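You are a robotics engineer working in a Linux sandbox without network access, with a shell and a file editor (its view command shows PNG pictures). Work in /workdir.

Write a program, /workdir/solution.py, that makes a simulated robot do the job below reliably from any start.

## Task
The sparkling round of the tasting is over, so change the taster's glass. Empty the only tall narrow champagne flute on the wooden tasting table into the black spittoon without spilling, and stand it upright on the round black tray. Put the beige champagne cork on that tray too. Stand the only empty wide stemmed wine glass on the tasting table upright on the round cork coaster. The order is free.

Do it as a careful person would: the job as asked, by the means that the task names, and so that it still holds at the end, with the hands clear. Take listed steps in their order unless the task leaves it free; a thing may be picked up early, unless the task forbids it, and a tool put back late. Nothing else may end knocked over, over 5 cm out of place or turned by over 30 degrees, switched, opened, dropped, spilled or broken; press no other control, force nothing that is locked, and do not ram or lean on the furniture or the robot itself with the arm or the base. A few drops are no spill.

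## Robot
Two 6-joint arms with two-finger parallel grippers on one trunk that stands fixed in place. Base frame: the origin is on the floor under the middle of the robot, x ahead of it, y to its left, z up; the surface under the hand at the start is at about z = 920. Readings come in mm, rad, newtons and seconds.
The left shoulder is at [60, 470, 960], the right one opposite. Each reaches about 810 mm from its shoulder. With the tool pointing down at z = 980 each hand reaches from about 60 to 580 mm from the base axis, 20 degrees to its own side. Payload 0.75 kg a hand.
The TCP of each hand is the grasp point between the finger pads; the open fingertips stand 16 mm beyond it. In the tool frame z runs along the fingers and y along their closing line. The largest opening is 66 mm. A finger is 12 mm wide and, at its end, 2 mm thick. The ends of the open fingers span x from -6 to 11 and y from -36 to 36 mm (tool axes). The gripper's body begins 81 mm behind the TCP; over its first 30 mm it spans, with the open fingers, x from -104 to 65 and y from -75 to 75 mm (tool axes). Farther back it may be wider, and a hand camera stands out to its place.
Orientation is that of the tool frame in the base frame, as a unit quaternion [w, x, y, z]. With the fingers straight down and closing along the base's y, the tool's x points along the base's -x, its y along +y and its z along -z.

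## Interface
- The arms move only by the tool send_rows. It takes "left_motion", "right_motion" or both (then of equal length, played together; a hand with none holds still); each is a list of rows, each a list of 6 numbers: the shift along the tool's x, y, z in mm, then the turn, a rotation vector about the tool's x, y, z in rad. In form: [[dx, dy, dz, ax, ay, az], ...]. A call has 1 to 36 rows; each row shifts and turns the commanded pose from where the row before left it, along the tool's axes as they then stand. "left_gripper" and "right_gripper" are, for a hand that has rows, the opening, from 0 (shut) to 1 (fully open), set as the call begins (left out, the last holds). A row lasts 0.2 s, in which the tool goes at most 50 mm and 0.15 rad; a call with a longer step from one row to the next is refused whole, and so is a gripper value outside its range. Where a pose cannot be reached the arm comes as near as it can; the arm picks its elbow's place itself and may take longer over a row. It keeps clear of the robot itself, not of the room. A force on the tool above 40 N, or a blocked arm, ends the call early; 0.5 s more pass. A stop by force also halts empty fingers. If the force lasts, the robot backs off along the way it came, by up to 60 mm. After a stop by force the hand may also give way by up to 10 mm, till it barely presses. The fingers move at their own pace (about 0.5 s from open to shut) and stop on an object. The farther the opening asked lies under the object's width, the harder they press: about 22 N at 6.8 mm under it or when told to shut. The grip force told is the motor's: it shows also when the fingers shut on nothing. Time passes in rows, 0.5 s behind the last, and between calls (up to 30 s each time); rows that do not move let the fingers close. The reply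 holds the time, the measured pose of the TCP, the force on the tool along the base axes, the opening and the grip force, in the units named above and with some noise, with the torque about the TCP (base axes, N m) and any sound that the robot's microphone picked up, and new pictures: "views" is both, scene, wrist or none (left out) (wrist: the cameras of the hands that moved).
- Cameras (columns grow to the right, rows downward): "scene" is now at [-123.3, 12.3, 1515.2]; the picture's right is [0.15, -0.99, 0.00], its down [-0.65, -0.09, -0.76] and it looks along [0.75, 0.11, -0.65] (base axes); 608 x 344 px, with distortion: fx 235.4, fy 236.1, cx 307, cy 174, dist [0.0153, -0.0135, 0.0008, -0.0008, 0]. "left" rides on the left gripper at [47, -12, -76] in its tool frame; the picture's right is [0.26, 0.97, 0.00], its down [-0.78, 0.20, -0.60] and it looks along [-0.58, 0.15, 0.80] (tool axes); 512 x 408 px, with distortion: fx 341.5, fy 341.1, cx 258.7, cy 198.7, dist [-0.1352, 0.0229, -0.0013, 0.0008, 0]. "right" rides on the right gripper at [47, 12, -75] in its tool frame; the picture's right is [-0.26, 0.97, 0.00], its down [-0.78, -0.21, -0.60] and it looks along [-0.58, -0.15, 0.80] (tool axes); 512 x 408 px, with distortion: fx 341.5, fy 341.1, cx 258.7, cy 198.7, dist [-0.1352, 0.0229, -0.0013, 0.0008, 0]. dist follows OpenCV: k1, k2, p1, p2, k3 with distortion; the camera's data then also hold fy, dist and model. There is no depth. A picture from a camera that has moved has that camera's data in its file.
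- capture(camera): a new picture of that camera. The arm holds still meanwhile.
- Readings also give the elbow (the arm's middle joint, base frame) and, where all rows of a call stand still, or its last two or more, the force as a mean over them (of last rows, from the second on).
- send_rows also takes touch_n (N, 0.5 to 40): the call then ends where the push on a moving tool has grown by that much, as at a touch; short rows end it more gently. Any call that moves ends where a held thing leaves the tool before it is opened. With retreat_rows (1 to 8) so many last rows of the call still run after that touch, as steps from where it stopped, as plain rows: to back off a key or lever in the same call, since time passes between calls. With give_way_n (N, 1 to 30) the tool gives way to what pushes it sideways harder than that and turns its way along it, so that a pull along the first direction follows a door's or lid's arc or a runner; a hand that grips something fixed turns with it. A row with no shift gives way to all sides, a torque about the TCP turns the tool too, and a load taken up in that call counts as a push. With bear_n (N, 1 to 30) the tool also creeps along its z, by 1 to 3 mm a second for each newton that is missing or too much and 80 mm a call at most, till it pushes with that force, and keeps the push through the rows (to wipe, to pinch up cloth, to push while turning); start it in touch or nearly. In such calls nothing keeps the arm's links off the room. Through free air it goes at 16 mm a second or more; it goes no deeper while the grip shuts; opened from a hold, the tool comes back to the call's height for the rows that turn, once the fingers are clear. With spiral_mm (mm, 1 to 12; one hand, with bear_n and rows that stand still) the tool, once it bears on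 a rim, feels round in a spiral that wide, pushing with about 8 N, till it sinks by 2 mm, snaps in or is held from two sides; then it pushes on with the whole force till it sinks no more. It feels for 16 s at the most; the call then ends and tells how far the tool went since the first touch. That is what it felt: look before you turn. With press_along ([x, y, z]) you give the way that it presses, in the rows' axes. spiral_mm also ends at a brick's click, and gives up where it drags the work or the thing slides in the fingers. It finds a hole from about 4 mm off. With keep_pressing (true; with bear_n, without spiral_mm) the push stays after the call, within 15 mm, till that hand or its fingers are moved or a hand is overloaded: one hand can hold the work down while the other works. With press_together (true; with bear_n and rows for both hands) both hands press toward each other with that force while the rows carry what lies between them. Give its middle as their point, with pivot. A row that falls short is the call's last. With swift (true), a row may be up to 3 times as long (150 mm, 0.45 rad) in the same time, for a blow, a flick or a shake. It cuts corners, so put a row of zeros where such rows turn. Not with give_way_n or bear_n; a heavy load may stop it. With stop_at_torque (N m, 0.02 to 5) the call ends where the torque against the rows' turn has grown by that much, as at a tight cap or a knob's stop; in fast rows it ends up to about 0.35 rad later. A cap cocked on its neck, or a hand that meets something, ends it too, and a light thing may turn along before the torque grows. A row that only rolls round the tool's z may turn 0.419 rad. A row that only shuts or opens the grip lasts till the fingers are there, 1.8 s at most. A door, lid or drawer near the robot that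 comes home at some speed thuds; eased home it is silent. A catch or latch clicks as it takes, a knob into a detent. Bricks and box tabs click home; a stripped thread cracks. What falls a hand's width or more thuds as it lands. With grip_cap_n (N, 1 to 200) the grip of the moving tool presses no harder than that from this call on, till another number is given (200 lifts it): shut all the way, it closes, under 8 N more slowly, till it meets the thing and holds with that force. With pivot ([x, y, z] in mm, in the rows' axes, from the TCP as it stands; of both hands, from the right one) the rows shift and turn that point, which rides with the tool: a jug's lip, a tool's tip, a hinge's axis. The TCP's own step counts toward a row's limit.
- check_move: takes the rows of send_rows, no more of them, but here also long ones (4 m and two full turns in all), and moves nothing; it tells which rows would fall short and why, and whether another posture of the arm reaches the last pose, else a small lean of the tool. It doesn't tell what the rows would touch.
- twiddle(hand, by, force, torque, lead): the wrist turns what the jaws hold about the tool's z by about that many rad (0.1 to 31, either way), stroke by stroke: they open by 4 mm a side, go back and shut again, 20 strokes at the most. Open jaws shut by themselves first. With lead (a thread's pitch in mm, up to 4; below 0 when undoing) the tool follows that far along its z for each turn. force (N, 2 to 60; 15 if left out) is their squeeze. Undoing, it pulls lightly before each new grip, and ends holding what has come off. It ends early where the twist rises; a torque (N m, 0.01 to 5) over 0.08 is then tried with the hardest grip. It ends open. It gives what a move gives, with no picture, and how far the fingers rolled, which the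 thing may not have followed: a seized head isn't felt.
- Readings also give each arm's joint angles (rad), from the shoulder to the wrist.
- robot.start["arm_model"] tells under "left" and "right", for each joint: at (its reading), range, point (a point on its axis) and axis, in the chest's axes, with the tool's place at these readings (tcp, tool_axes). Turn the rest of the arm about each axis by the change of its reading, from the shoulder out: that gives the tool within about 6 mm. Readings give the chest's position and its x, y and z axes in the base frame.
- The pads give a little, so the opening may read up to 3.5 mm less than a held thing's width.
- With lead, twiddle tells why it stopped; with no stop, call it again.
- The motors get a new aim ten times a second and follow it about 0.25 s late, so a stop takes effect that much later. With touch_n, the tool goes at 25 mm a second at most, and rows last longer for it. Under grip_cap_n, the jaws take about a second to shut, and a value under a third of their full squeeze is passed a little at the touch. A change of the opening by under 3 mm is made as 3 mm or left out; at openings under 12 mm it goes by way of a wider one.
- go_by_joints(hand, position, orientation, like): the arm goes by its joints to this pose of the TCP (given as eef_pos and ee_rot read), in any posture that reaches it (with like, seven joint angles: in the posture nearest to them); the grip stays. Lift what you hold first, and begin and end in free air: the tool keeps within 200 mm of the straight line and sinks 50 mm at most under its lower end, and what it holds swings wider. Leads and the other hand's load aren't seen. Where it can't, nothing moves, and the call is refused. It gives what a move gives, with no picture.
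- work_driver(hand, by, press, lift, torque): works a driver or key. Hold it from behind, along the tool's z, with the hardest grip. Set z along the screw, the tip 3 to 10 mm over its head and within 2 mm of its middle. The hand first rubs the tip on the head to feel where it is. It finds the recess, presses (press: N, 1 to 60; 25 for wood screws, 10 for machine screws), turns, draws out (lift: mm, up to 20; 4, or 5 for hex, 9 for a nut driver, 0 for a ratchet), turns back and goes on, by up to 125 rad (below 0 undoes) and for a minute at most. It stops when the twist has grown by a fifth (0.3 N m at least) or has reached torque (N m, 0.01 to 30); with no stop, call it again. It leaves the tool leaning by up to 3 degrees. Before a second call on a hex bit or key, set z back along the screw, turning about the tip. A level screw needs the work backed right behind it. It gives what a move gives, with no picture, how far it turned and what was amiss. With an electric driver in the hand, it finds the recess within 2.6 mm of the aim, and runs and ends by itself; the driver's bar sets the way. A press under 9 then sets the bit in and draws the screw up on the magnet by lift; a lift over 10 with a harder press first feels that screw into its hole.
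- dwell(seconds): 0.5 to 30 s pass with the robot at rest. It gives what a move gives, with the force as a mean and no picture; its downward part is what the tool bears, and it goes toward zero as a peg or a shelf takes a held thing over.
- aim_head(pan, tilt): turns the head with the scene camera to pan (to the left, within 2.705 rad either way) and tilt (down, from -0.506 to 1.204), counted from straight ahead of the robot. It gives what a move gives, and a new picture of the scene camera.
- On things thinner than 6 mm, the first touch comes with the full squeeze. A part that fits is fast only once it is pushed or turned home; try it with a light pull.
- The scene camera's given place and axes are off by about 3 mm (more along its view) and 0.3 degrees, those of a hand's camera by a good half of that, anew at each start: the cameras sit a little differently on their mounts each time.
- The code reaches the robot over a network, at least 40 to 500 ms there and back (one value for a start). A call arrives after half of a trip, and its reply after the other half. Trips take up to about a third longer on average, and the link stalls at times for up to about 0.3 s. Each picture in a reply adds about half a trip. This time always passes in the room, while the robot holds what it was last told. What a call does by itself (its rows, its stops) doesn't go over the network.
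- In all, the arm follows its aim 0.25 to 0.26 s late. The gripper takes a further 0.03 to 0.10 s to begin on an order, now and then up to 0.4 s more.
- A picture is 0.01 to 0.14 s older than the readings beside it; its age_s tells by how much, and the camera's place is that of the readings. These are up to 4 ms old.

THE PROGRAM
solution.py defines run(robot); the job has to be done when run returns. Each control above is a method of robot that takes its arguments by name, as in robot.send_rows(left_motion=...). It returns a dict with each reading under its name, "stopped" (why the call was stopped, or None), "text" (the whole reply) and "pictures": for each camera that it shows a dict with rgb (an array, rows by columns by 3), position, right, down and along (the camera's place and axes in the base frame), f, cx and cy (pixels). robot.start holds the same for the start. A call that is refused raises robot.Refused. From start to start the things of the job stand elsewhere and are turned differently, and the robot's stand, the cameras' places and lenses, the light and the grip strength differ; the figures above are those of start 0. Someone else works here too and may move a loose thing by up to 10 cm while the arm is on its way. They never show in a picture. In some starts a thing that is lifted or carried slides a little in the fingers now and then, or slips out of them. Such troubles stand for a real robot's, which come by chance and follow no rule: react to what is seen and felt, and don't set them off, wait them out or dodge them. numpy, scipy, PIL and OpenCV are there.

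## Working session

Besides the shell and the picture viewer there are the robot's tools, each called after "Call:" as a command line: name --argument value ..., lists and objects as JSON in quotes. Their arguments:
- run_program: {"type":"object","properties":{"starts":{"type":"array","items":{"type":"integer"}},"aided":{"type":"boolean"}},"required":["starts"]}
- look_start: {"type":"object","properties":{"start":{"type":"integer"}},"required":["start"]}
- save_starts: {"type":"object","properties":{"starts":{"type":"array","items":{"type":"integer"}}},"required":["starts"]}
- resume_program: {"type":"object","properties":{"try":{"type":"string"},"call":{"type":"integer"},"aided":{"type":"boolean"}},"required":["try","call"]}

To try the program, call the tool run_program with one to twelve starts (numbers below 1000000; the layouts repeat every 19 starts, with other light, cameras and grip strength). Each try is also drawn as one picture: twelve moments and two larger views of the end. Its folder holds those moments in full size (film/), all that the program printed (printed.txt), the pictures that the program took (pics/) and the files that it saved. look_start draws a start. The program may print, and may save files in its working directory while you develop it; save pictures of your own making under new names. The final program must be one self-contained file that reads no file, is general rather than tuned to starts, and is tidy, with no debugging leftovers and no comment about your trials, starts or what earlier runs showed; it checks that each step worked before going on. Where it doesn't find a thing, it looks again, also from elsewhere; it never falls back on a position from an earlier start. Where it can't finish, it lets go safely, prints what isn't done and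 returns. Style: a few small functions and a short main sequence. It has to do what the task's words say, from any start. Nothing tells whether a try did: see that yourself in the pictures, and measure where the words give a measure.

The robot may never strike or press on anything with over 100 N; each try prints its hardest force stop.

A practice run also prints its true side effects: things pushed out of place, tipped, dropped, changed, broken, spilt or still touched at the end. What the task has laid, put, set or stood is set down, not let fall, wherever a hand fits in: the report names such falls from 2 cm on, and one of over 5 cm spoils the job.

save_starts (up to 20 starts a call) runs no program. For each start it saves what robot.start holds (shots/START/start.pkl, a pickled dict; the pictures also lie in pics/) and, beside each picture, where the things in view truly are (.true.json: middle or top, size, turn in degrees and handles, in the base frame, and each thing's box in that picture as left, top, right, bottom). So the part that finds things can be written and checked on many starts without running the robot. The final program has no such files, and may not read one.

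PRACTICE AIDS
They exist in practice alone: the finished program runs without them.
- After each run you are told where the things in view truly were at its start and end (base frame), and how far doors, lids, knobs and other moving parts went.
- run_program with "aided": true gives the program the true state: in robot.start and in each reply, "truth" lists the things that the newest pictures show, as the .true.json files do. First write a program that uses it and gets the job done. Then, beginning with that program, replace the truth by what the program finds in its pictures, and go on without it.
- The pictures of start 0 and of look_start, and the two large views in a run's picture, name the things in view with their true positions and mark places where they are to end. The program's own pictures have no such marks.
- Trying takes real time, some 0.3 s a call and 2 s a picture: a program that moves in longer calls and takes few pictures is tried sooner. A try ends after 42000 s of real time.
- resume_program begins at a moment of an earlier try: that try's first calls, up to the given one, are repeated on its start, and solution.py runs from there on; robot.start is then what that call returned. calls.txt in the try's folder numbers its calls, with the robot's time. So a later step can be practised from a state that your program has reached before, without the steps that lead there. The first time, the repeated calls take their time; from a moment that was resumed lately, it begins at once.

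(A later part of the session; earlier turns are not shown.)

```bash
cd /workdir && ls -la . src dev && cat dev/build.sh && cat src/a_head.py src/b_arm.py
```

```text
.:
total 84
drwxr-xr-x 10 agent agent  4096 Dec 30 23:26 .
drwxr-xr-x 22 root  root   4096 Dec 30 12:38 ..
drwxr-xr-x  2 agent agent  4096 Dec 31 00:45 dev
drwxr-xr-x  2 agent agent  4096 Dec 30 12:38 pics
drwxr-xr-x 39 agent agent  4096 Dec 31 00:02 runs
drwxr-xr-x 61 agent agent  4096 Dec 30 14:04 shots
-rw-r--r--  1 agent agent 44919 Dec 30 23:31 solution.py
drwxr-xr-x  2 agent agent  4096 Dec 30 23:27 src
drwxr-xr-x  2 agent agent  4096 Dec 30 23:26 src_old
drwxr-xr-x  3 agent agent  4096 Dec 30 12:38 start0
drwxr-xr-x  2 agent agent  4096 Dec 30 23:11 v

dev:
total 176
drwxr-xr-x  2 agent agent 4096 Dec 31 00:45 .
drwxr-xr-x 10 agent agent 4096 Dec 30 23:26 ..
-rw-r--r--  1 agent agent 4453 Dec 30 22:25 aided_jobs.py
-rw-r--r--  1 agent agent 4695 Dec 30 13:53 ba.py
-rw-r--r--  1 agent agent 3090 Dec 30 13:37 base0.py
-rwxr-xr-x  1 agent agent  309 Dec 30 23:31 build.sh
-rw-r--r--  1 agent agent  699 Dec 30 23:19 calchk.py
-rw-r--r--  1 agent agent 1394 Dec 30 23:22 calpose.py
-rw-r--r--  1 agent agent 1077 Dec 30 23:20 calres.py
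-rw-r--r--  1 agent agent  858 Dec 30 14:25 caltest.py
-rw-r--r--  1 agent agent 1781 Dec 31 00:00 caltrue.py
-rw-r--r--  1 agent agent 3638 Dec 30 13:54 common.py
-rw-r--r--  1 agent agent 1316 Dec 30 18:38 cover.py
-rw-r--r--  1 agent agent  526 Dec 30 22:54 exp1.py
-rw-r--r--  1 agent agent 2515 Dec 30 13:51 fit.py
-rw-r--r--  1 agent agent  554 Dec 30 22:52 held.py
-rw-r--r--  1 agent agent 1700 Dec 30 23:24 inhand.py
-rw-r--r--  1 agent agent 2222 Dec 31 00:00 lib.py
-rw-r--r--  1 agent agent 2638 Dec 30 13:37 lines.py
-rw-r--r--  1 agent agent 1173 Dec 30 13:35 mont.py
-rw-r--r--  1 agent agent 1040 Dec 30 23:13 near.py
-rw-r--r--  1 agent agent  734 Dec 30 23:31 old_surv.py
-rw-r--r--  1 agent agent  997 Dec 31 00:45 own.py
-rw-r--r--  1 agent agent  733 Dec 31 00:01 place.py
-rw-r--r--  1 agent agent  768 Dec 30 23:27 plantest.py
-rw-r--r--  1 agent agent 2832 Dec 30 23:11 prof.py
-rw-r--r--  1 agent agent 1568 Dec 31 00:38 score.py
-rw-r--r--  1 agent agent 1405 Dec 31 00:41 score2.py
-rw-r--r--  1 agent agent 2662 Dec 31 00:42 score3.py
-rw-r--r--  1 agent agent 1751 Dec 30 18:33 servo.py
-rw-r--r--  1 agent agent  825 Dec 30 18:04 show.py
-rw-r--r--  1 agent agent 1040 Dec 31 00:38 surv.py
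-rw-r--r--  1 agent agent  319 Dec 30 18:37 t1.py
-rw-r--r--  1 agent agent  980 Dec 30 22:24 t2.py
-rw-r--r--  1 agent agent 1358 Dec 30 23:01 t3.py
-rw-r--r--  1 agent agent  125 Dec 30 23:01 t4.py
-rw-r--r--  1 agent agent  428 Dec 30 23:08 t5.py
-rw-r--r--  1 agent agent  892 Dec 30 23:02 t6.py
-rw-r--r--  1 agent agent 1204 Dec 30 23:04 t7.py
-rw-r--r--  1 agent agent 1597 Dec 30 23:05 t8.py
-rw-r--r--  1 agent agent 1143 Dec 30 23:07 t9.py
-rw-r--r--  1 agent agent 2433 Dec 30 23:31 tap.py

src:
total 60
drwxr-xr-x  2 agent agent  4096 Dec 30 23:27 .
drwxr-xr-x 10 agent agent  4096 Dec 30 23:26 ..
-rw-r--r--  1 agent agent  3696 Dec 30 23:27 a_head.py
-rw-r--r--  1 agent agent  6895 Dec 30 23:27 b_arm.py
-rw-r--r--  1 agent agent 10566 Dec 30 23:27 c_plan.py
-rw-r--r--  1 agent agent  8312 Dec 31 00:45 d_view.py
-rw-r--r--  1 agent agent  7578 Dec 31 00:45 e_find.py
-rw-r--r--  1 agent agent  5648 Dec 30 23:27 f_jobs.py
#!/bin/bash
cd /workdir; cat src/a_head.py src/b_arm.py src/c_plan.py src/d_view.py src/e_find.py src/f_jobs.py > solution.py
[ "$1" = tap ] && cat dev/tap.py >> solution.py
python3 -m pyflakes solution.py 2>/dev/null; python3 -c "import ast;ast.parse(open('/workdir/solution.py').read())"; wc -l solution.py
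"""Changes the taster's glass: empties the flute into the spittoon, puts flute and cork on the
tray, and stands the empty wine glass on the coaster. Units are mm and rad, in the base frame."""
from collections import namedtuple
from dataclasses import dataclass
from functools import cached_property
from itertools import islice, product

import cv2
import numpy as np
from scipy.spatial.transform import Rotation

X, Y, Z = 0, 1, 2
TABLE = 920.0
rad = np.radians

# Outlines of the things, all of them round: (height above the foot, radius).
SHAPE = {name: np.array(points, float) for name, points in {
    "glass": [(0, 37.5), (2, 37.5), (5, 14), (12, 5), (25, 3.6), (75, 3.6), (86, 5.5), (92, 10.5), (98, 19.7),
              (104, 26), (110, 31.2), (120, 36.3), (130, 39.7), (145, 42.2), (160, 42.1), (175, 40.5),
              (190, 38), (212, 33)],
    "flute": [(0, 34), (2, 34), (5, 13), (12, 5), (25, 3.3), (70, 3.5), (76, 4.5), (82, 7.5), (88, 12),
              (100, 18.3), (110, 21.7), (120, 24), (132, 26), (148, 27), (170, 27.3), (190, 26.4), (217, 24.3)],
    "cork": [(0, 13.5), (28, 11.5), (30, 16), (43, 16), (48, 11)],
    "spittoon": [(0, 54), (20, 63), (55, 69), (90, 62), (122, 47), (145, 53), (167, 68)],
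    "tray": [(0, 135), (24, 145)],
    "coaster": [(0, 50), (6, 50)],
    "jar": [(0, 27), (48, 27), (54, 23), (67, 23)],
}.items()}
SHAPE["full flute"], SHAPE["fallen cork"] = SHAPE["flute"], SHAPE["cork"]
FLOOR = {"tray": 4.0, "coaster": 6.0}

# How each thing is taken (grip height, tool pitches, sign of the wrist's bend) and where it goes.
Job = namedtuple("Job", "height pitches branches target")
JOBS = {"full flute": Job(128, (2, 10, 20), (1, -1), "tray"),
        "flute": Job(128, (2, 10, 20), (1, -1), "tray"),
        "glass": Job(42, (23,), (1, -1), "coaster"),
        "cork": Job(36, (50, 65, 80), (1,), "tray"),
        "fallen cork": Job(21, (85, 70), (1,), "tray")}


class Trouble(Exception):
    """A step did not work."""


# ---------------------------------------------------------------- poses (stacks of 4 x 4 matrices)

def turn(axis, angle):
    pose = np.zeros(np.shape(angle) + (4, 4)) + np.eye(4)
    i, j = (axis + 1) % 3, (axis + 2) % 3
    pose[..., i, i] = pose[..., j, j] = np.cos(angle)
    pose[..., j, i], pose[..., i, j] = np.sin(angle), -np.sin(angle)
    return pose


def shift(x=0.0, y=0.0, z=0.0):
    vector = np.stack(np.broadcast_arrays(x, y, z), -1)
    pose = np.zeros(vector.shape[:-1] + (4, 4)) + np.eye(4)
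    pose[..., :3, 3] = vector
    return pose


def gripped(ahead, aside, height, pitch, roll):
    """A thing's pose in the frame of a tool that grips it at a height while pointing down by pitch."""
    return turn(Y, -pitch - np.pi / 2) @ turn(X, roll) @ shift(ahead, aside, -height)


def place_points(poses, points):
    return points @ np.swapaxes(poses[..., :3, :3], -1, -2) + poses[..., None, :3, 3]


def apart(a, b):
    return np.linalg.norm((a - b)[..., :2], axis=-1)


def step_between(a, b):
    """Shift and rotation vector that lead from pose a to pose b, in the axes of a."""
    step = np.linalg.inv(a) @ b
    return step[..., :3, 3], Rotation.from_matrix(step[..., :3, :3]).as_rotvec()


def line(*stops):
    """Closely spaced poses on straight lines through the given ones."""
    poses = [stops[0][None]]
    for a, b in zip(stops, stops[1:]):
        move, spin = step_between(a, b)
        share = np.linspace(0, 1, 2 + int(max(np.linalg.norm(move) / 20, np.linalg.norm(spin) / 0.1)))[1:]
        steps = shift(*np.outer(move, share))
        steps[:, :3, :3] = Rotation.from_rotvec(np.outer(share, spin)).as_matrix()
        poses.append(a @ steps)
    return np.concatenate(poses)


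# ---------------------------------------------------------------- the arms

UPPER_ARM, FOREARM, HAND = 305.9, 300.0, 200.0
JOINTS = [0, 1, 3, 4, 5, 6]
JOINT_SIGN = np.array([-1, 1, 1, -1, 1, -1])
JOINT_ZERO = np.array([0, 0.196 - np.pi / 2, -0.196, 0, 0, 0])
FRICTION = np.array([2, 15, 6, 1.5, 2.5, 2]) * 1e-3
PARKED = {1: rad([0, -106, 77, 0, 75, 0]), -1: rad([0, -106, 109, 0, -34, 0])}


class Arm:
    """One arm. Its poses and joint angles are true ones: the readings plus calibrated offsets."""

    def __init__(self, robot, name):
        self.robot, self.name = robot, name
        self.side = 1 if name == "left" else -1
        self.shoulder = np.array([60.0, 470.0 * self.side, 960.0])
        self.mirror = np.array([self.side, 1, 1, self.side, 1, self.side])
        self.limits = np.array(robot.start["arm_model"][name]["range"])[JOINTS].T + JOINT_ZERO
        self.offset, self.sag, self.trend = np.zeros((3, 6))
        self.read(robot.start)
        self.aim = self.fk(self.reading)

    def read(self, reply):
        self.reading = np.array(reply[self.name + "_joint angles"])[JOINTS] * JOINT_SIGN * self.mirror + JOINT_ZERO
        self.width = reply[self.name + "_width"]

    @property
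    def joints(self):
        return self.reading + self.offset

    @property
    def pose(self):
        return self.fk(self.joints)

    @property
    def branch(self):
        return 1 if self.reading[4] > 0 else -1

    @property
    def holds(self):
        return 2 < self.width < 62

    def links(self, q):
        """Frames of the upper arm, the forearm and the tool."""
        q = np.moveaxis(q, -1, 0)
        upper = shift(*self.shoulder) @ turn(Z, q[0]) @ turn(Y, q[1])
        fore = upper @ shift(UPPER_ARM) @ turn(Y, q[2])
        wrist = fore @ shift(FOREARM) @ turn(X, q[3]) @ turn(Y, q[4]) @ turn(X, q[5])
        return upper, fore, wrist @ shift(HAND) @ turn(Y, np.pi / 2)

    def fk(self, q):
        return self.links(q)[2]

    def wrist(self, poses):
        return poses[..., :3, 3] - HAND * poses[..., :3, 2] - self.shoulder

    def ik(self, poses, branch):
        """Joint angles for the poses; the elbow comes out straight where they are too far away."""
        x, y, z = np.moveaxis(self.wrist(poses), -1, 0)
        cosine = (x * x + y * y + z * z - UPPER_ARM ** 2 - FOREARM ** 2) / (2 * UPPER_ARM * FOREARM)
        waist, elbow = np.arctan2(y, x), np.arccos(cosine.clip(-1, 1))
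        shoulder = -np.arctan2(z, np.hypot(x, y)) - np.arctan2(FOREARM * np.sin(elbow),
                                                               UPPER_ARM + FOREARM * np.cos(elbow))
        rest = turn(Y, -shoulder - elbow) @ turn(Z, -waist) @ poses @ turn(Y, -np.pi / 2)
        return np.stack([waist, shoulder, elbow,
                         np.arctan2(branch * rest[..., 1, 0], -branch * rest[..., 2, 0]),
                         branch * np.arccos(rest[..., 0, 0].clip(-1, 1)),
                         np.arctan2(branch * rest[..., 0, 1], branch * rest[..., 0, 2])], -1)

    def within_reach(self, poses):
        """The poses, drawn level toward the shoulder where they are too far from it."""
        wrist = self.wrist(poses)
        allowed = np.sqrt((590.0 ** 2 - wrist[..., 2] ** 2).clip(1))
        pull = np.minimum(allowed / np.hypot(wrist[..., 0], wrist[..., 1]) - 1, 0)
        return shift(pull * wrist[..., 0], pull * wrist[..., 1]) @ poses

    def send(self, rows, **options):
        reply = self.robot.send_rows(**{self.name + "_motion": rows}, **options)
        self.read(reply)
        if reply["stopped"]:
            self.aim, self.sag, self.trend = self.fk(self.reading), np.zeros(6), np.zeros(6)
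            raise Trouble(f"the {self.name} arm was stopped: {reply['stopped']}")
        return reply

    def drive(self, path, pace):
        """Goes along a path of joint angles, gently at both ends, leading each joint by its friction."""
        travel = np.linalg.norm(np.diff(self.fk(path)[:, :3, 3], axis=0), axis=1)
        ticks = np.cumsum(np.r_[0, np.maximum(travel / 30, np.abs(np.diff(path, axis=0)).max(1) / 0.09)])
        count = np.arange(1, int(ticks[-1] / pace) + 4)
        progress = np.cumsum(np.minimum(np.minimum(count, count[::-1]), 3))
        timed = np.column_stack([np.interp(ticks[-1] * progress / progress[-1], ticks, q) for q in path.T])
        rows = []
        for before, q in zip(np.vstack([path[0], timed]), timed):
            self.trend = np.clip(self.trend + (q - before) / 0.002, -1, 1)
            aim = self.fk(q - self.offset + self.sag + FRICTION * self.trend)
            move, spin = step_between(self.aim, aim)
            parts = 1 + int(max(np.linalg.norm(move) / 49, np.linalg.norm(spin) / 0.147))
            rows += [[*Rotation.from_rotvec(-spin * i / parts).apply(move / parts), *spin / parts]
                     for i in range(parts)]
            self.aim = aim
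        for first in range(0, len(rows), 36):
            self.send(np.array(rows[first:first + 36]).tolist())

    def follow(self, path, pace=1.0):
        """Drives from here along a path, and learns from the miss at its end how the joints sag."""
        self.drive(np.vstack([self.joints, path]), pace)
        self.sag = np.clip(self.sag + path[-1] - self.joints, -0.08, 0.08)

    def retreat(self, poses, pace):
        """Goes back along a sequence of poses, from the nearest one to the first."""
        path = self.ik(poses, self.branch)
        self.follow(path[np.linalg.norm(path - self.joints, axis=1).argmin()::-1], pace)

    def swing(self, joints):
        self.follow(np.linspace(self.joints, joints, 30)[1:])

    def park(self, branch):
        if self.branch != branch:
            self.swing(PARKED[self.branch])
        self.swing(PARKED[branch])

    def glide(self, goal, pace=1.0, tolerance=np.inf):
        """Goes straight to a pose and corrects until the tool is within tolerance of it."""
        for _ in range(4):
            self.follow(self.ik(line(self.pose, goal)[1:], self.branch), pace)
            move, spin = step_between(self.pose, goal)
            if max(np.linalg.norm(move), np.linalg.norm(spin) * 120) < tolerance:
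                return

    def lower(self, goal, beyond):
        """Goes down step by step toward a pose, at most that far beyond it, until the hand is held up."""
        heights = [self.pose[2, 3] - goal[2, 3]]
        path = self.ik(shift(z=np.arange(heights[0], -beyond, -4)) @ goal, self.branch)
        for step in zip(path, path[1:]):
            self.drive(np.array(step), 0.4)
            heights.append(self.pose[2, 3] - goal[2, 3])
            steps = 2 if heights[-1] < 8 else 6
            if len(heights) > steps + 1 and heights[-1 - steps] - heights[-1] < 1.7 * steps:
                break
        self.follow([self.joints])

    def grip(self, opening):
        self.send([[0.0] * 6] * 4, **{self.name + "_gripper": opening})
```

```bash
cd /workdir && cat src/c_plan.py
```

```text
# ---------------------------------------------------------------- planning

STAND_OFF, OVERHEAD, LIFT = 85.0, TABLE + 310, 90.0
POUR_TILTS = rad(np.arange(0, 121, 5))
HAND_BOXES = [((-6, 11), (33, 38), (-15, 16)), ((-15, 22), (33, 50), (-50, -40)),
              ((-25, 45), (0, 75), (-111, -81)), ((45, 65), (0, 30), (-111, -81)),
              ((-104, -50), (0, 24), (-130, -96)), ((-36, 36), (0, 42), (-235, -140))]


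@dataclass
class Way:
    """A way to handle a thing: the arm, the sign of the wrist's bend, the side to which the hand is
    turned out of the arm's plane (which keeps the wrist bent), and the thing's pose in the tool frame."""
    name: str
    arm: Arm
    branch: int
    side: int
    grip: np.ndarray


def box_points(box):
    points = np.array(list(product(*(np.linspace(a, b, 2 + (b - a) // 36) for a, b in box))))
    return np.unique(np.vstack([points, points * [1, -1, 1]]), axis=0)


def ring_points(rings, count):
    angles = np.linspace(0, 2 * np.pi, count, endpoint=False)
    return np.array([(r * np.cos(a), r * np.sin(a), z) for z, r in rings for a in angles])


HAND_POINTS = np.vstack([box_points(box) for box in HAND_BOXES])
FOREARM_POINTS = ring_points([(along, 36) for along in range(90, 331, 40)], 4)[:, ::-1]


def cylinder(name, point):
    """The upright hollow cylinder (x, y, inner radius, outer radius, top) round a thing."""
    (x, y, z), shape = point, SHAPE[name]
    return x, y, shape[0, 1] - 3 if name == "tray" else -1, shape[:, 1].max(), z + shape[-1, 0]


def obstacles(world, without=()):
    """Cylinders round the things, and a wide one for the crowded back of the table behind them."""
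    blocks = [(name, cylinder(name, point)) for name in world for point in np.reshape(world[name], (-1, 3))]
    back = max(x + outer for _, (x, _, _, outer, _) in blocks) + 40
    return [block for name, block in blocks if name not in without] + [(back + 9e3, 0, -1, 9e3, OVERHEAD)]


def risk(margin):
    return np.where(margin > 2, np.exp(-margin.clip(0) / 10), np.inf)


def joint_cost(arm, paths):
    """For paths of joint angles: how near they come to limits, a straight elbow or a straight wrist."""
    margins = [150 * (np.minimum(paths - arm.limits[0], arm.limits[1] - paths).min(-1) - 0.1),
               120 * (np.abs(paths[..., 4]) - 0.12), 100 * (paths[..., 2] - 0.15), 100 * (2.7 - paths[..., 2]),
               200 * (0.8 - np.abs(np.diff(paths, axis=-2)).max(-1))]
    return sum(risk(margin.min(-1)) for margin in margins)


def crowding(arm, path, blocks, load=np.zeros((0, 3))):
    """How near the forearm, the hand and its load come to the obstacles along one path."""
    _, fore, hand = arm.links(path)
    points = np.hstack([place_points(fore, FOREARM_POINTS), place_points(hand, np.vstack([HAND_POINTS, load]))])
    x, y, z = points.reshape(-1, 3).T
    total = 0.0
    for cx, cy, inner, outer, top in blocks:
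        near = (z < top + 60) & (np.abs(x - cx) < outer + 60) & (np.abs(y - cy) < outer + 60)
        if near.any():
            radius = np.hypot(x[near] - cx, y[near] - cy)
            aside = np.maximum(radius - outer, inner - radius).clip(0)
            total += risk(np.hypot(aside, (z[near] - top).clip(0)).min())
    return total


def ranked(way, options, hazard):
    """The possible ones among equally long sequences of poses, as (cost, poses), cheapest first."""
    paths = way.arm.ik(options, way.branch)
    costs = joint_cost(way.arm, paths)
    best = np.inf
    for i in np.argsort(costs):
        costs[i] = costs[i] + hazard(paths[i]) if costs[i] < best + 0.3 else np.inf
        best = min(best, costs[i])
    return [(costs[i], options[i]) for i in np.argsort(costs) if costs[i] < np.inf]


def headings(way, point):
    reach = point[:2] - way.arm.shoulder[:2]
    return np.arctan2(reach[1], reach[0]) + way.side * rad(np.arange(0, 91, 6))


def approach(way, grasps):
    """For each grasp: down from overhead to a stand-off (the seventh pose), then along the fingers."""
    arm, inward = way.arm, grasps[:, None] @ shift(z=np.linspace(-STAND_OFF, 0, 4))
    rise = (OVERHEAD - inward[:, :1, 2, 3]) * np.linspace(1, 0, 7)[:-1]
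    column = arm.ik(arm.within_reach(shift(z=rise) @ inward[:, :1]), way.branch)
    column[..., 4] = column[..., 4].clip(*arm.limits[:, 4] + [0.3, -0.3])
    return np.hstack([arm.fk(column), inward])


def approach_hazard(arm, world, name):
    others, everything = obstacles(world, [name, "coaster"]), obstacles(world, ["coaster"])
    return lambda path: crowding(arm, path[:7], everything) + crowding(arm, path[7:], others)


def holding(point, heading, grip):
    """The tool's pose for which the thing in it stands upright at the point."""
    return shift(*point) @ turn(Z, heading) @ np.linalg.inv(grip)


def load_points(name, grip):
    shape = SHAPE[name]
    heights = np.linspace(0, shape[-1, 0], 9)
    return place_points(grip, ring_points(zip(heights, np.interp(heights, *shape.T)), 10))


def pick_options(way, world):
    point = world[way.name]
    options = approach(way, holding(point, headings(way, point), way.grip))
    return ranked(way, options, approach_hazard(way.arm, world, way.name))


def pour_options(way, world):
    """Sequences that tilt the flute sideways about its lip, the lip over the spittoon's mouth."""
    (length, lip), spittoon = SHAPE["flute"][-1], world["spittoon"]
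    tilts = np.degrees(POUR_TILTS)
    short = np.interp(tilts, [0, 20, 40, 90, 120], [115, 60, 18, 12, 4])
    above = np.interp(tilts, [0, 20, 40, 50, 60, 75, 90, 120], [138, 130, 106, 84, 65, 42, 24, 22])
    options = [shift(*spittoon) @ turn(Z, heading) @ shift(0, -lean * short, SHAPE["spittoon"][-1, 0] + above)
               @ turn(X, -lean * POUR_TILTS) @ shift(0, -lean * lip, -length) @ np.linalg.inv(way.grip)
               for lean in (1, -1) for heading in headings(way, spittoon)]
    others, load = obstacles(world, [way.name, "spittoon"]), load_points(way.name, way.grip)
    return ranked(way, np.array(options), lambda path: crowding(way.arm, path[::2], others, load)
                  + crowding(way.arm, path, [cylinder("spittoon", spittoon)]))


def target_spots(world, target):
    spots = ring_points([(0, 0)], 1)
    if target == "tray":
        spots = np.vstack([spots, ring_points([(0, 40)], 6), ring_points([(0, 75)], 12)])
    return spots + world[target] + [0, 0, FLOOR[target]]


def place_options(way, world, spots):
    """Approach sequences, to be run backward after setting the thing down on one of the spots."""
    others, load = obstacles(world, [way.name, "coaster"]), load_points(way.name, way.grip)
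    found = []
    for spot in spots:
        leaving = approach_hazard(way.arm, {**world, way.name: spot}, way.name)
        found += ranked(way, approach(way, holding(spot, headings(way, spot), way.grip)),
                        lambda path: leaving(path) + crowding(way.arm, path[-1:], others, load))[:3]
    return sorted(found, key=lambda option: option[0])


def carry_route(way, world, start, goal):
    """(cost, legs of joint angles) for taking the thing upright between two tool poses: up, across, down."""
    arm, others = way.arm, obstacles(world, [way.name])
    load = np.vstack([load_points(way.name, way.grip @ shift(z=-slide)) for slide in (0, 40)])
    sideways = np.cross(goal[:3, 3] - start[:3, 3], [0, 0, 1]) / max(np.linalg.norm((goal - start)[:2, 3]), 1)
    best = (np.inf, None)
    for height, bow in product((LIFT, 125, 170, 255), (0, 70, -70, 140, -140)):
        cost = height / 1500 + abs(bow) / 2000
        if cost > best[0]:
            continue
        up, over = (shift(z=max(TABLE + height - (pose @ way.grip)[2, 3], 0)) @ pose for pose in (start, goal))
        across = line(up, over)
        across = shift(*np.outer(bow * sideways, np.sin(np.linspace(0, np.pi, len(across))))) @ across
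        legs = [arm.ik(arm.within_reach(leg), way.branch) for leg in (line(start, up), across, line(over, goal))]
        legs[-1][-1] = arm.ik(goal, way.branch)
        cost += joint_cost(arm, np.vstack(legs))
        if cost < best[0]:
            best = min(best, (cost + crowding(arm, np.vstack(legs), others, load), legs), key=lambda route: route[0])
    return best


def best_carry(way, world, start, options, entry):
    """(cost, legs, poses) of the option that is best together with the route to its entry pose."""
    best = (np.inf, None, None)
    for cost, poses in options[:6]:
        if cost + 0.15 < best[0]:
            extra, legs = carry_route(way, world, start, entry(poses))
            best = min(best, (cost + extra, legs, poses), key=lambda choice: choice[0])
    return best


def plan_pour(way, world, start):
    return best_carry(way, world, start, pour_options(way, world), lambda poses: poses[0])


def plan_place(way, world, start):
    options = place_options(way, world, target_spots(world, JOBS[way.name].target))
    return best_carry(way, world, start, options, lambda poses: shift(z=LIFT) @ poses[-1])


def plan_return(way, world, start):
    options = place_options(way, world, [world[way.name]])
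    return best_carry(way, world, start, options, lambda poses: shift(z=LIFT) @ poses[-1])


def plan_job(arms, world, name):
    """(cost, way, where the thing ends) of the best way to do one job."""
    job, best = JOBS[name], (np.inf, None, None)
    if job.target not in world or (name == "full flute" and "spittoon" not in world):
        return best
    for arm, branch, side, pitch in product(arms, job.branches, (1, -1), job.pitches):
        way = Way(name, arm, branch, side, gripped(2, 0, job.height, rad(pitch), 0))
        cost, poses = (pick_options(way, world) + [(np.inf, None)])[0]
        start = shift(z=LIFT) @ poses[-1] if cost < np.inf else None
        for stage in [plan_pour] * (name == "full flute") + [plan_place]:
            if cost < best[0]:
                extra, _, poses = stage(way, world, start)
                cost, start = cost + extra, poses[0] if extra < np.inf else None
        if cost < best[0]:
            best = (cost, way, (poses[-1] @ way.grip)[:3, 3])
    return best


def plan_next(arms, world, names):
    """(cost, way) for the first job of the order in which the things stand least in each other's way."""
    best = (20.0 * len(names), None)
    for name in names:
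        cost, way, spot = plan_job(arms, world, name)
        if cost < best[0]:
            cost += plan_next(arms, {**world, name: spot}, [other for other in names if other != name])[0]
        if cost < best[0] - 0.05:
            best = (cost, way)
    return best
```

```bash
cd /workdir && cat src/d_view.py src/e_find.py
```

```text
# ---------------------------------------------------------------- pictures and calibration

UNSEEN = -999

# Postures (degrees, for the left arm) in which the hand's camera sees the room ahead or the table.
FACING_ROOM = [(-60, -120, 95, 90, 90, 45), (-60, -120, 95, 75, 30, -160), (-10, -120, 95, 0, 55, 0),
               (40, -120, 95, -90, 30, -135), (40, -120, 95, -90, 90, -15)]
FACING_TABLE = np.array([(15, -125, 95, 0, 48, 160), (-5, -125, 95, 0, 48, 160), (-25, -125, 95, 0, 48, 160),
                         (-45, -120, 92, 0, 45, 160)])
FACING_TABLE_NEARER = FACING_TABLE + (-10, 15, -10, 0, 10, 0)


class View:
    """A picture with its camera; a hand's camera is placed by that arm's calibration."""

    def __init__(self, picture, arm=None, hiding=()):
        self.rgb, self.arm = np.asarray(picture["rgb"], np.uint8), arm
        self.lens = np.array([[picture["f"], 0, picture["cx"]], [0, picture["fy"], picture["cy"]], [0, 0, 1]])
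        self.distortion = np.array(picture["dist"], float)
        self.mount = np.eye(4)
        self.mount[:3] = np.transpose([picture[key] for key in ("right", "down", "along", "position")])
        self.clear = np.ones(self.rgb.shape[:2], np.uint8)
        if arm:
            self.reading = arm.reading
            self.mount = np.linalg.inv(arm.fk(arm.reading)) @ self.mount
            self.clear[self.fingers(arm.width)] = 0
        for points in hiding:
            pixels = self.project(points)
            if (pixels[:, 0] != UNSEEN).any():
                cv2.fillConvexPoly(self.clear, cv2.convexHull(pixels[pixels[:, 0] != UNSEEN].astype(np.int32)), 0)
        self.clear = cv2.erode(self.clear, np.ones((7, 7)))

    @property
    def pose(self):
        return self.arm.fk(self.reading + self.arm.offset) @ self.mount if self.arm else self.mount

    def project(self, points):
        """Pixels of the points; UNSEEN for those that lie behind the camera or far to its side."""
        pose = self.pose
        x, y, z = np.moveaxis((points - pose[:3, 3]) @ pose[:3, :3], -1, 0)
        x, y = x / z.clip(1), y / z.clip(1)
        (k1, k2, p1, p2, _), rr = self.distortion, x * x + y * y
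        scale = 1 + k1 * rr + k2 * rr * rr + 2 * (p1 * y + p2 * x)
        pixels = np.stack([x * scale + p2 * rr, y * scale + p1 * rr], -1) * np.diag(self.lens)[:2] + self.lens[:2, 2]
        return np.where((rr < 3)[..., None], pixels, UNSEEN)

    def rays(self, pixels):
        """Unit rays through the pixels, in the camera's axes."""
        flat = cv2.undistortPoints(np.array(pixels, float).reshape(-1, 1, 2), self.lens, self.distortion)[:, 0]
        return unit(np.c_[flat, np.ones(len(flat))]).reshape(np.shape(pixels)[:-1] + (3,))

    def fingers(self, width):
        """Mask of the pixels that show the camera's own hand."""
        rays = self.rays(np.dstack(np.indices(self.clear.shape)[::-1])) @ self.mount[:3, :3].T
        mask = np.zeros(self.clear.shape, bool)
        for x in (22, 12, 8, 4, 0, -6):
            _, y, z = np.moveaxis(self.mount[:3, 3] + rays * (x - self.mount[0, 3]) / rays[..., :1].clip(max=-1e-3), -1, 0)
            mask |= (z < (18 if x < 20 else -25)) & (np.abs(y) > width / 2 - 1) & (np.abs(y) < width / 2 + 22 - z)
        return mask

    def sample(self, image, pixels):
        flat = np.resize(pixels.astype(np.float32), (pixels.size // 2000 + 1, 1000, 2))
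        values = cv2.remap(image, flat, None, cv2.INTER_LINEAR).reshape((-1,) + image.shape[2:])
        return values[:pixels.size // 2].reshape(pixels.shape[:-1] + image.shape[2:])

    @cached_property
    def colours(self):
        """Per pixel log brightness, warmth and greenness."""
        r, g, b = np.log(cv2.GaussianBlur(self.rgb.astype(np.float32), (0, 0), 0.7) + 9).transpose(2, 0, 1)
        return np.dstack([(r + g + b) / 3, r - b, g - (r + b) / 2])

    def edge_field(self, weights):
        """Per pixel the cosine and sine of twice the edge's direction, weak edges fading to zero,
        and how well a line that isn't there would match the edges round it by chance."""
        image = self.colours * np.float32(weights)
        gx, gy = cv2.Scharr(image, -1, 1, 0), cv2.Scharr(image, -1, 0, 1)
        xx, yy, xy = (cv2.GaussianBlur(part.sum(2), (0, 0), 1.0) for part in (gx * gx, gy * gy, gx * gy))
        field = np.dstack([yy - xx, -2 * xy]) / (xx + yy + 1)[..., None]
        return np.dstack([field, 0.04 + 0.33 * cv2.GaussianBlur(np.linalg.norm(field, axis=2) ** 3, (0, 0), 4)])

    @cached_property
    def edges(self):
        """Clear glass shows by faint edges in brightness alone, solid things by edges in colour too."""
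        return {"clear": self.edge_field((3.2, 0, 0)), "solid": self.edge_field((1.3, 3.8, 2.5))}

    @cached_property
    def tones(self):
        """The colours as against the table's; None if too little of the table is seen."""
        pixels = self.project(grid((450, 0, TABLE), (180, 450, 0), 10))
        table = self.sample(self.colours, pixels)[self.sample(self.clear, pixels) > 0]
        return self.colours - np.median(table, 0) if len(table) > 100 else None

    def straight_edges(self):
        """Straight edges as pairs of unit rays to their ends, in the camera's axes, and their lengths."""
        grey = (255 * (cv2.cvtColor(self.rgb, cv2.COLOR_RGB2GRAY) / 255) ** 0.6).astype(np.uint8)
        found = cv2.createLineSegmentDetector().detect(cv2.undistort(grey, self.lens, self.distortion))[0]
        ends = np.zeros((1, 2, 2)) if found is None else found.reshape(-1, 2, 2)
        lengths = np.linalg.norm(ends[:, 0] - ends[:, 1], axis=1)
        rays = unit(np.dstack([ends, np.ones((len(ends), 2))]) @ np.linalg.inv(self.lens).T)
        keep = (lengths > 18) & (self.sample(self.clear, self.project(place_points(self.pose, 99 * rays.sum(1)))) > 0)
        return rays[keep], lengths[keep]


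def grid(centre, spans, step):
    axes = [c + np.arange(-(span // step), span // step + 1) * step for c, span in zip(centre, spans)]
    return np.stack(np.meshgrid(*axes, indexing="ij"), -1).reshape(-1, len(axes))


def unit(vectors):
    return vectors / np.linalg.norm(vectors, axis=-1, keepdims=True)


def hand_view(arm):
    return View(arm.send([[0.0] * 6], views="wrist")["pictures"][arm.name], arm)


def views_from(arm, postures):
    """Pictures by the hand's camera from these postures; the arm ends parked."""
    views = []
    for posture in postures:
        arm.swing(rad(posture) * arm.mirror)
        views.append(hand_view(arm))
    arm.park(1)
    return views


def scene_view(arms, load=np.zeros((0, 3))):
    """A picture of the table by the head's camera, without what the arms and their load hide."""
    hiding = [load]
    for _, fore, hand in (arm.links(arm.joints) for arm in arms):
        hiding += [place_points(fore, FOREARM_POINTS), place_points(hand, HAND_POINTS)]
    return View(arms[0].robot.aim_head(pan=0.1, tilt=0.7)["pictures"]["scene"], hiding=hiding)


def calibrate(arm, views):
    """Finds the joint offsets for which the edges in the arm's pictures run along the room's axes."""
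    edges = [(view, *view.straight_edges()) for view in views]
    prior = np.diag(rad([1, 0.4, 0.4, 3, 3, 3]) ** -2.0)
    for slack in np.geomspace(0.06, 0.004, 24):
        normal, gradient = prior.copy(), prior @ arm.offset
        for view, rays, lengths in edges:
            rays = rays @ view.pose[:3, :3].T
            planes = unit(np.cross(rays[:, 0], rays[:, 1]))
            gain = 1 / np.sqrt(1 - unit(rays.sum(1)) ** 2).clip(0.25)
            axis = np.abs(planes * gain).argmin(1)
            gain = np.choose(axis, gain.T)
            miss, slope = np.choose(axis, planes.T) * gain, np.cross(planes, np.eye(3)[axis]) * gain[:, None]
            noise = np.hypot(slack, 0.35 / lengths)
            weight = 1 / (noise + miss ** 2 / (4 * noise)) ** 2
            evidence = slope.T @ (slope * weight[:, None])
            discount = np.linalg.inv(np.eye(3) + evidence * rad(0.35) ** 2)
            q = view.reading + arm.offset
            axes = step_between(arm.fk(q), arm.fk(q + 1e-4 * np.eye(6)))[1] @ arm.fk(q)[:3, :3].T / 1e-4
            normal += axes @ discount @ evidence @ axes.T
            gradient += axes @ discount @ slope.T @ (weight * miss)
        arm.offset = arm.offset - np.linalg.solve(normal, gradient)


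# ---------------------------------------------------------------- finding the things

# What a thing shows: heights of its side outline and of its round edges, points (height, radius)
# of its body, and the bounds of the body's brightness, warmth and greenness against the table.
Look = namedtuple("Look", "shape edges sides rings body low high stances", defaults=[np.eye(4)[None]])
SEEN_THROUGH = [(3, 18), (3, 27)], (-0.35, -0.5, -0.12), (0.8, 0.2, 0.12)
CORK = "cork", "solid", np.r_[3:27:5, 32:44:4], (0, 44), [(12, 4), (36, 7)], (0.5, -0.45, -0.02), (9, 0.7, 0.3)
FLUTE = "flute", "clear", np.r_[25:70:15, 82:215:6], (1, 217)
LOOKS = {
    "tray": Look("tray", "solid", np.r_[:0], (24,), [(4, 50), (4, 105)], (0.15, -0.75, -0.12), (1, -0.18, 0.03)),
    "coaster": Look("coaster", "solid", np.r_[:0], (4,), [(6, 15), (6, 40)], (0.6, -0.65, -0.03), (9, 0.4, 0.25)),
    "spittoon": Look("spittoon", "solid", np.r_[5:165:10], (167,), [(40, 40), (80, 40), (150, 35)],
                     (-9, -9, -0.13), (1, -0.18, 0.03)),
    "full flute": Look(*FLUTE, [(105, 8), (122, 12)], (0.7, -1, -0.25), (9, 0.1, 0.25)),
    "flute": Look(*FLUTE, *SEEN_THROUGH),
    "glass": Look("glass", "clear", np.r_[20:80:15, 92:210:6], (1, 212), *SEEN_THROUGH),
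    "cork": Look(*CORK),
    "fallen cork": Look(*CORK, shift(z=15) @ turn(Z, rad(np.r_[:360:20])) @ turn(Y, rad(85)) @ shift(z=-24)),
    "jar": Look("jar", "solid", np.r_[5:50:5], (67,), [(67, 6), (67, 14)], (0.4, -0.3, 0.05), (9, 1.2, 0.5)),
}
CLEARLY = {"tray": 0.4, "coaster": 0.35, "spittoon": 0.25, "full flute": 0.3, "flute": 0.2, "glass": 0.2,
           "cork": 0.5, "fallen cork": 0.5, "jar": 0.4}
STATES = [("tray",), ("coaster",), ("spittoon",), ("full flute", "flute"), ("glass",), ("cork", "fallen cork")]
HELD_FLUTE = LOOKS["flute"]._replace(sides=np.r_[70:215:2.5], rings=(217,))


def outline(look, poses, eye):
    """Points of a thing's outline as seen from the eye, and points a little farther along it."""
    profile = SHAPE[look.shape].T
    x, y, z = np.einsum("nji,nj->in", poses[:, :3, :3], eye - poses[:, :3, 3])[..., None]
    around = np.linspace(0, 2 * np.pi, 24, endpoint=False)
    for nudge in (-0.5, 0.5):
        heights = look.sides + 3 * nudge
        below, radii, above = (np.interp(heights + step, *profile) for step in (-5, 0, 5))
        slopes = (above - below) / 10 * (look.shape != "cork")
        grazing = np.arccos(((radii - slopes * (heights - z)) / np.hypot(x, y)).clip(-1, 1))
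        rings = np.tile(around + nudge / 9, (len(poses), len(look.rings)))
        angles = np.arctan2(y, x) + np.hstack([grazing, -grazing, rings])
        heights = np.r_[heights, heights, np.repeat(look.rings, len(around))] + 0 * angles
        radii = np.interp(heights, *profile)
        yield place_points(poses, np.dstack([radii * np.cos(angles), radii * np.sin(angles), heights]))


def colour_match(view, look, poses):
    """The share of the thing's visible body that has its colour, and the share that is visible."""
    pixels = view.project(place_points(poses, ring_points(look.body, 6)))
    tones, seen = view.sample(view.tones, pixels), view.sample(view.clear, pixels)
    matches = ((tones > look.low) & (tones < look.high)).all(-1) * seen
    return matches.sum(1) / seen.sum(1).clip(3), seen.mean(1)


def evidence(view, look, poses, coloured=False):
    """For each pose: about 0.1 to 0.7 if the thing shows there, below 0 if not, 0 if the place is hidden."""
    colour, seen = np.ones((2, len(poses)))
    if np.any(coloured) and view.tones is not None:
        colour, seen = np.where(coloured, colour_match(view, look, poses), 1)
    scores, likely = -0.1 * seen, np.flatnonzero(colour > 0.35)
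    for part in (likely[first:first + 1000] for first in range(0, len(likely), 1000)):
        a, b = (view.project(points) for points in outline(look, poses[part], view.pose[:3, 3]))
        (u, v), middle = np.moveaxis(b - a, -1, 0), (a + b) / 2
        edges = view.sample(view.edges[look.edges], middle)
        along = (edges[..., 0] * (u * u - v * v) + edges[..., 1] * 2 * u * v) / (u * u + v * v + 1e-9)
        support = along.clip(0) ** 3 * (1.4 * colour[part, None]).clip(max=1)
        scores[part] = ((support - edges[..., 2]) * view.sample(view.clear, middle)).mean(1)
    return scores


def best_fit(score, centre, spans, step):
    """(score, parameters) of the best fit near the given parameters, searched from coarse to fine."""
    points, free = grid(centre, spans, step), np.sign(spans)
    while True:
        scores = score(points)
        leaders = points[np.argsort(-scores)[:40]]
        if step < 0.5:
            return scores.max(), leaders[0]
        step /= 2
        points = np.unique(np.vstack([grid(leader, free * step, step) for leader in leaders]), axis=0)


def locate(views, look, centre, spans, step=3.0, coloured=False):
    """(evidence, foot point) of the place near a point where the thing shows best in all the views."""
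    def score(points):
        return np.max([sum(evidence(view, look, shift(*points.T) @ stance, coloured) for view in views)
                       for stance in look.stances], 0)
    return best_fit(score, centre, spans, step)




def supported(world, points):
    """The points, set down on the table, the tray or the coaster."""
    points = points * [1, 1, 0] + [0, 0, TABLE]
    for name in FLOOR.keys() & world.keys():
        points[apart(points, world[name]) < SHAPE[name][0, 1], 2] += FLOOR[name]
    return points


def sightings(views, name, world, near=None):
    """The free places where a thing shows, clearest first: all over the table, or near its last place."""
    look, centre, spans = LOOKS[name], *(((480, 20, 0), (250, 580, 0)) if near is None else (near, (128, 128, 0)))
    places = supported(world if name in JOBS else {}, grid(centre, spans, 4))
    coloured = (places[:, 2] == TABLE) | (name not in ("flute", "glass"))
    scores = np.max([sum(cv2.dilate(evidence(view, look, shift(*places.T) @ stance, coloured)
                                    .reshape(spans[0] // 4 * 2 + 1, -1), np.ones((5, 5))).ravel() for view in views)
                     for stance in look.stances], 0)
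    for other, point in world.items():
        if not (name in JOBS and other in FLOOR):
            scores[apart(places, point) < SHAPE[name][0, 1] + SHAPE[other][0, 1] - 15] = 0
    if near is not None:
        scores[apart(places, near) < 20] *= 1.6
    while scores.max() > CLEARLY[name]:
        place = places[scores.argmax()]
        yield locate(views, look, place, (9, 9, 0))[1]
        scores[apart(places, place) < 45] = 0


def recognise(views, known):
    """Where the things stand, under the names of the states that they are in."""
    world = {}
    for states in STATES:
        last = [known[name] for name in states if name in known]
        world.update(islice(((name, place) for near in last + [None] for name in states
                             for place in sightings(views, name, world, near)), 1))
    return {**world, "jar": list(sightings(views, "jar", world))}


def unseen(world):
    return [states[-1] for states in STATES if not any(name in world for name in states)]


def survey(arms, known):
    """Looks over the table with all cameras, and again from elsewhere if a thing isn't found."""
    views = []
    for postures in (FACING_TABLE, FACING_TABLE_NEARER):
        views += [view for arm in arms for view in views_from(arm, postures)] + [scene_view(arms)]
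        world = recognise(views, known)
        if not unseen(world):
            break
    return world
```

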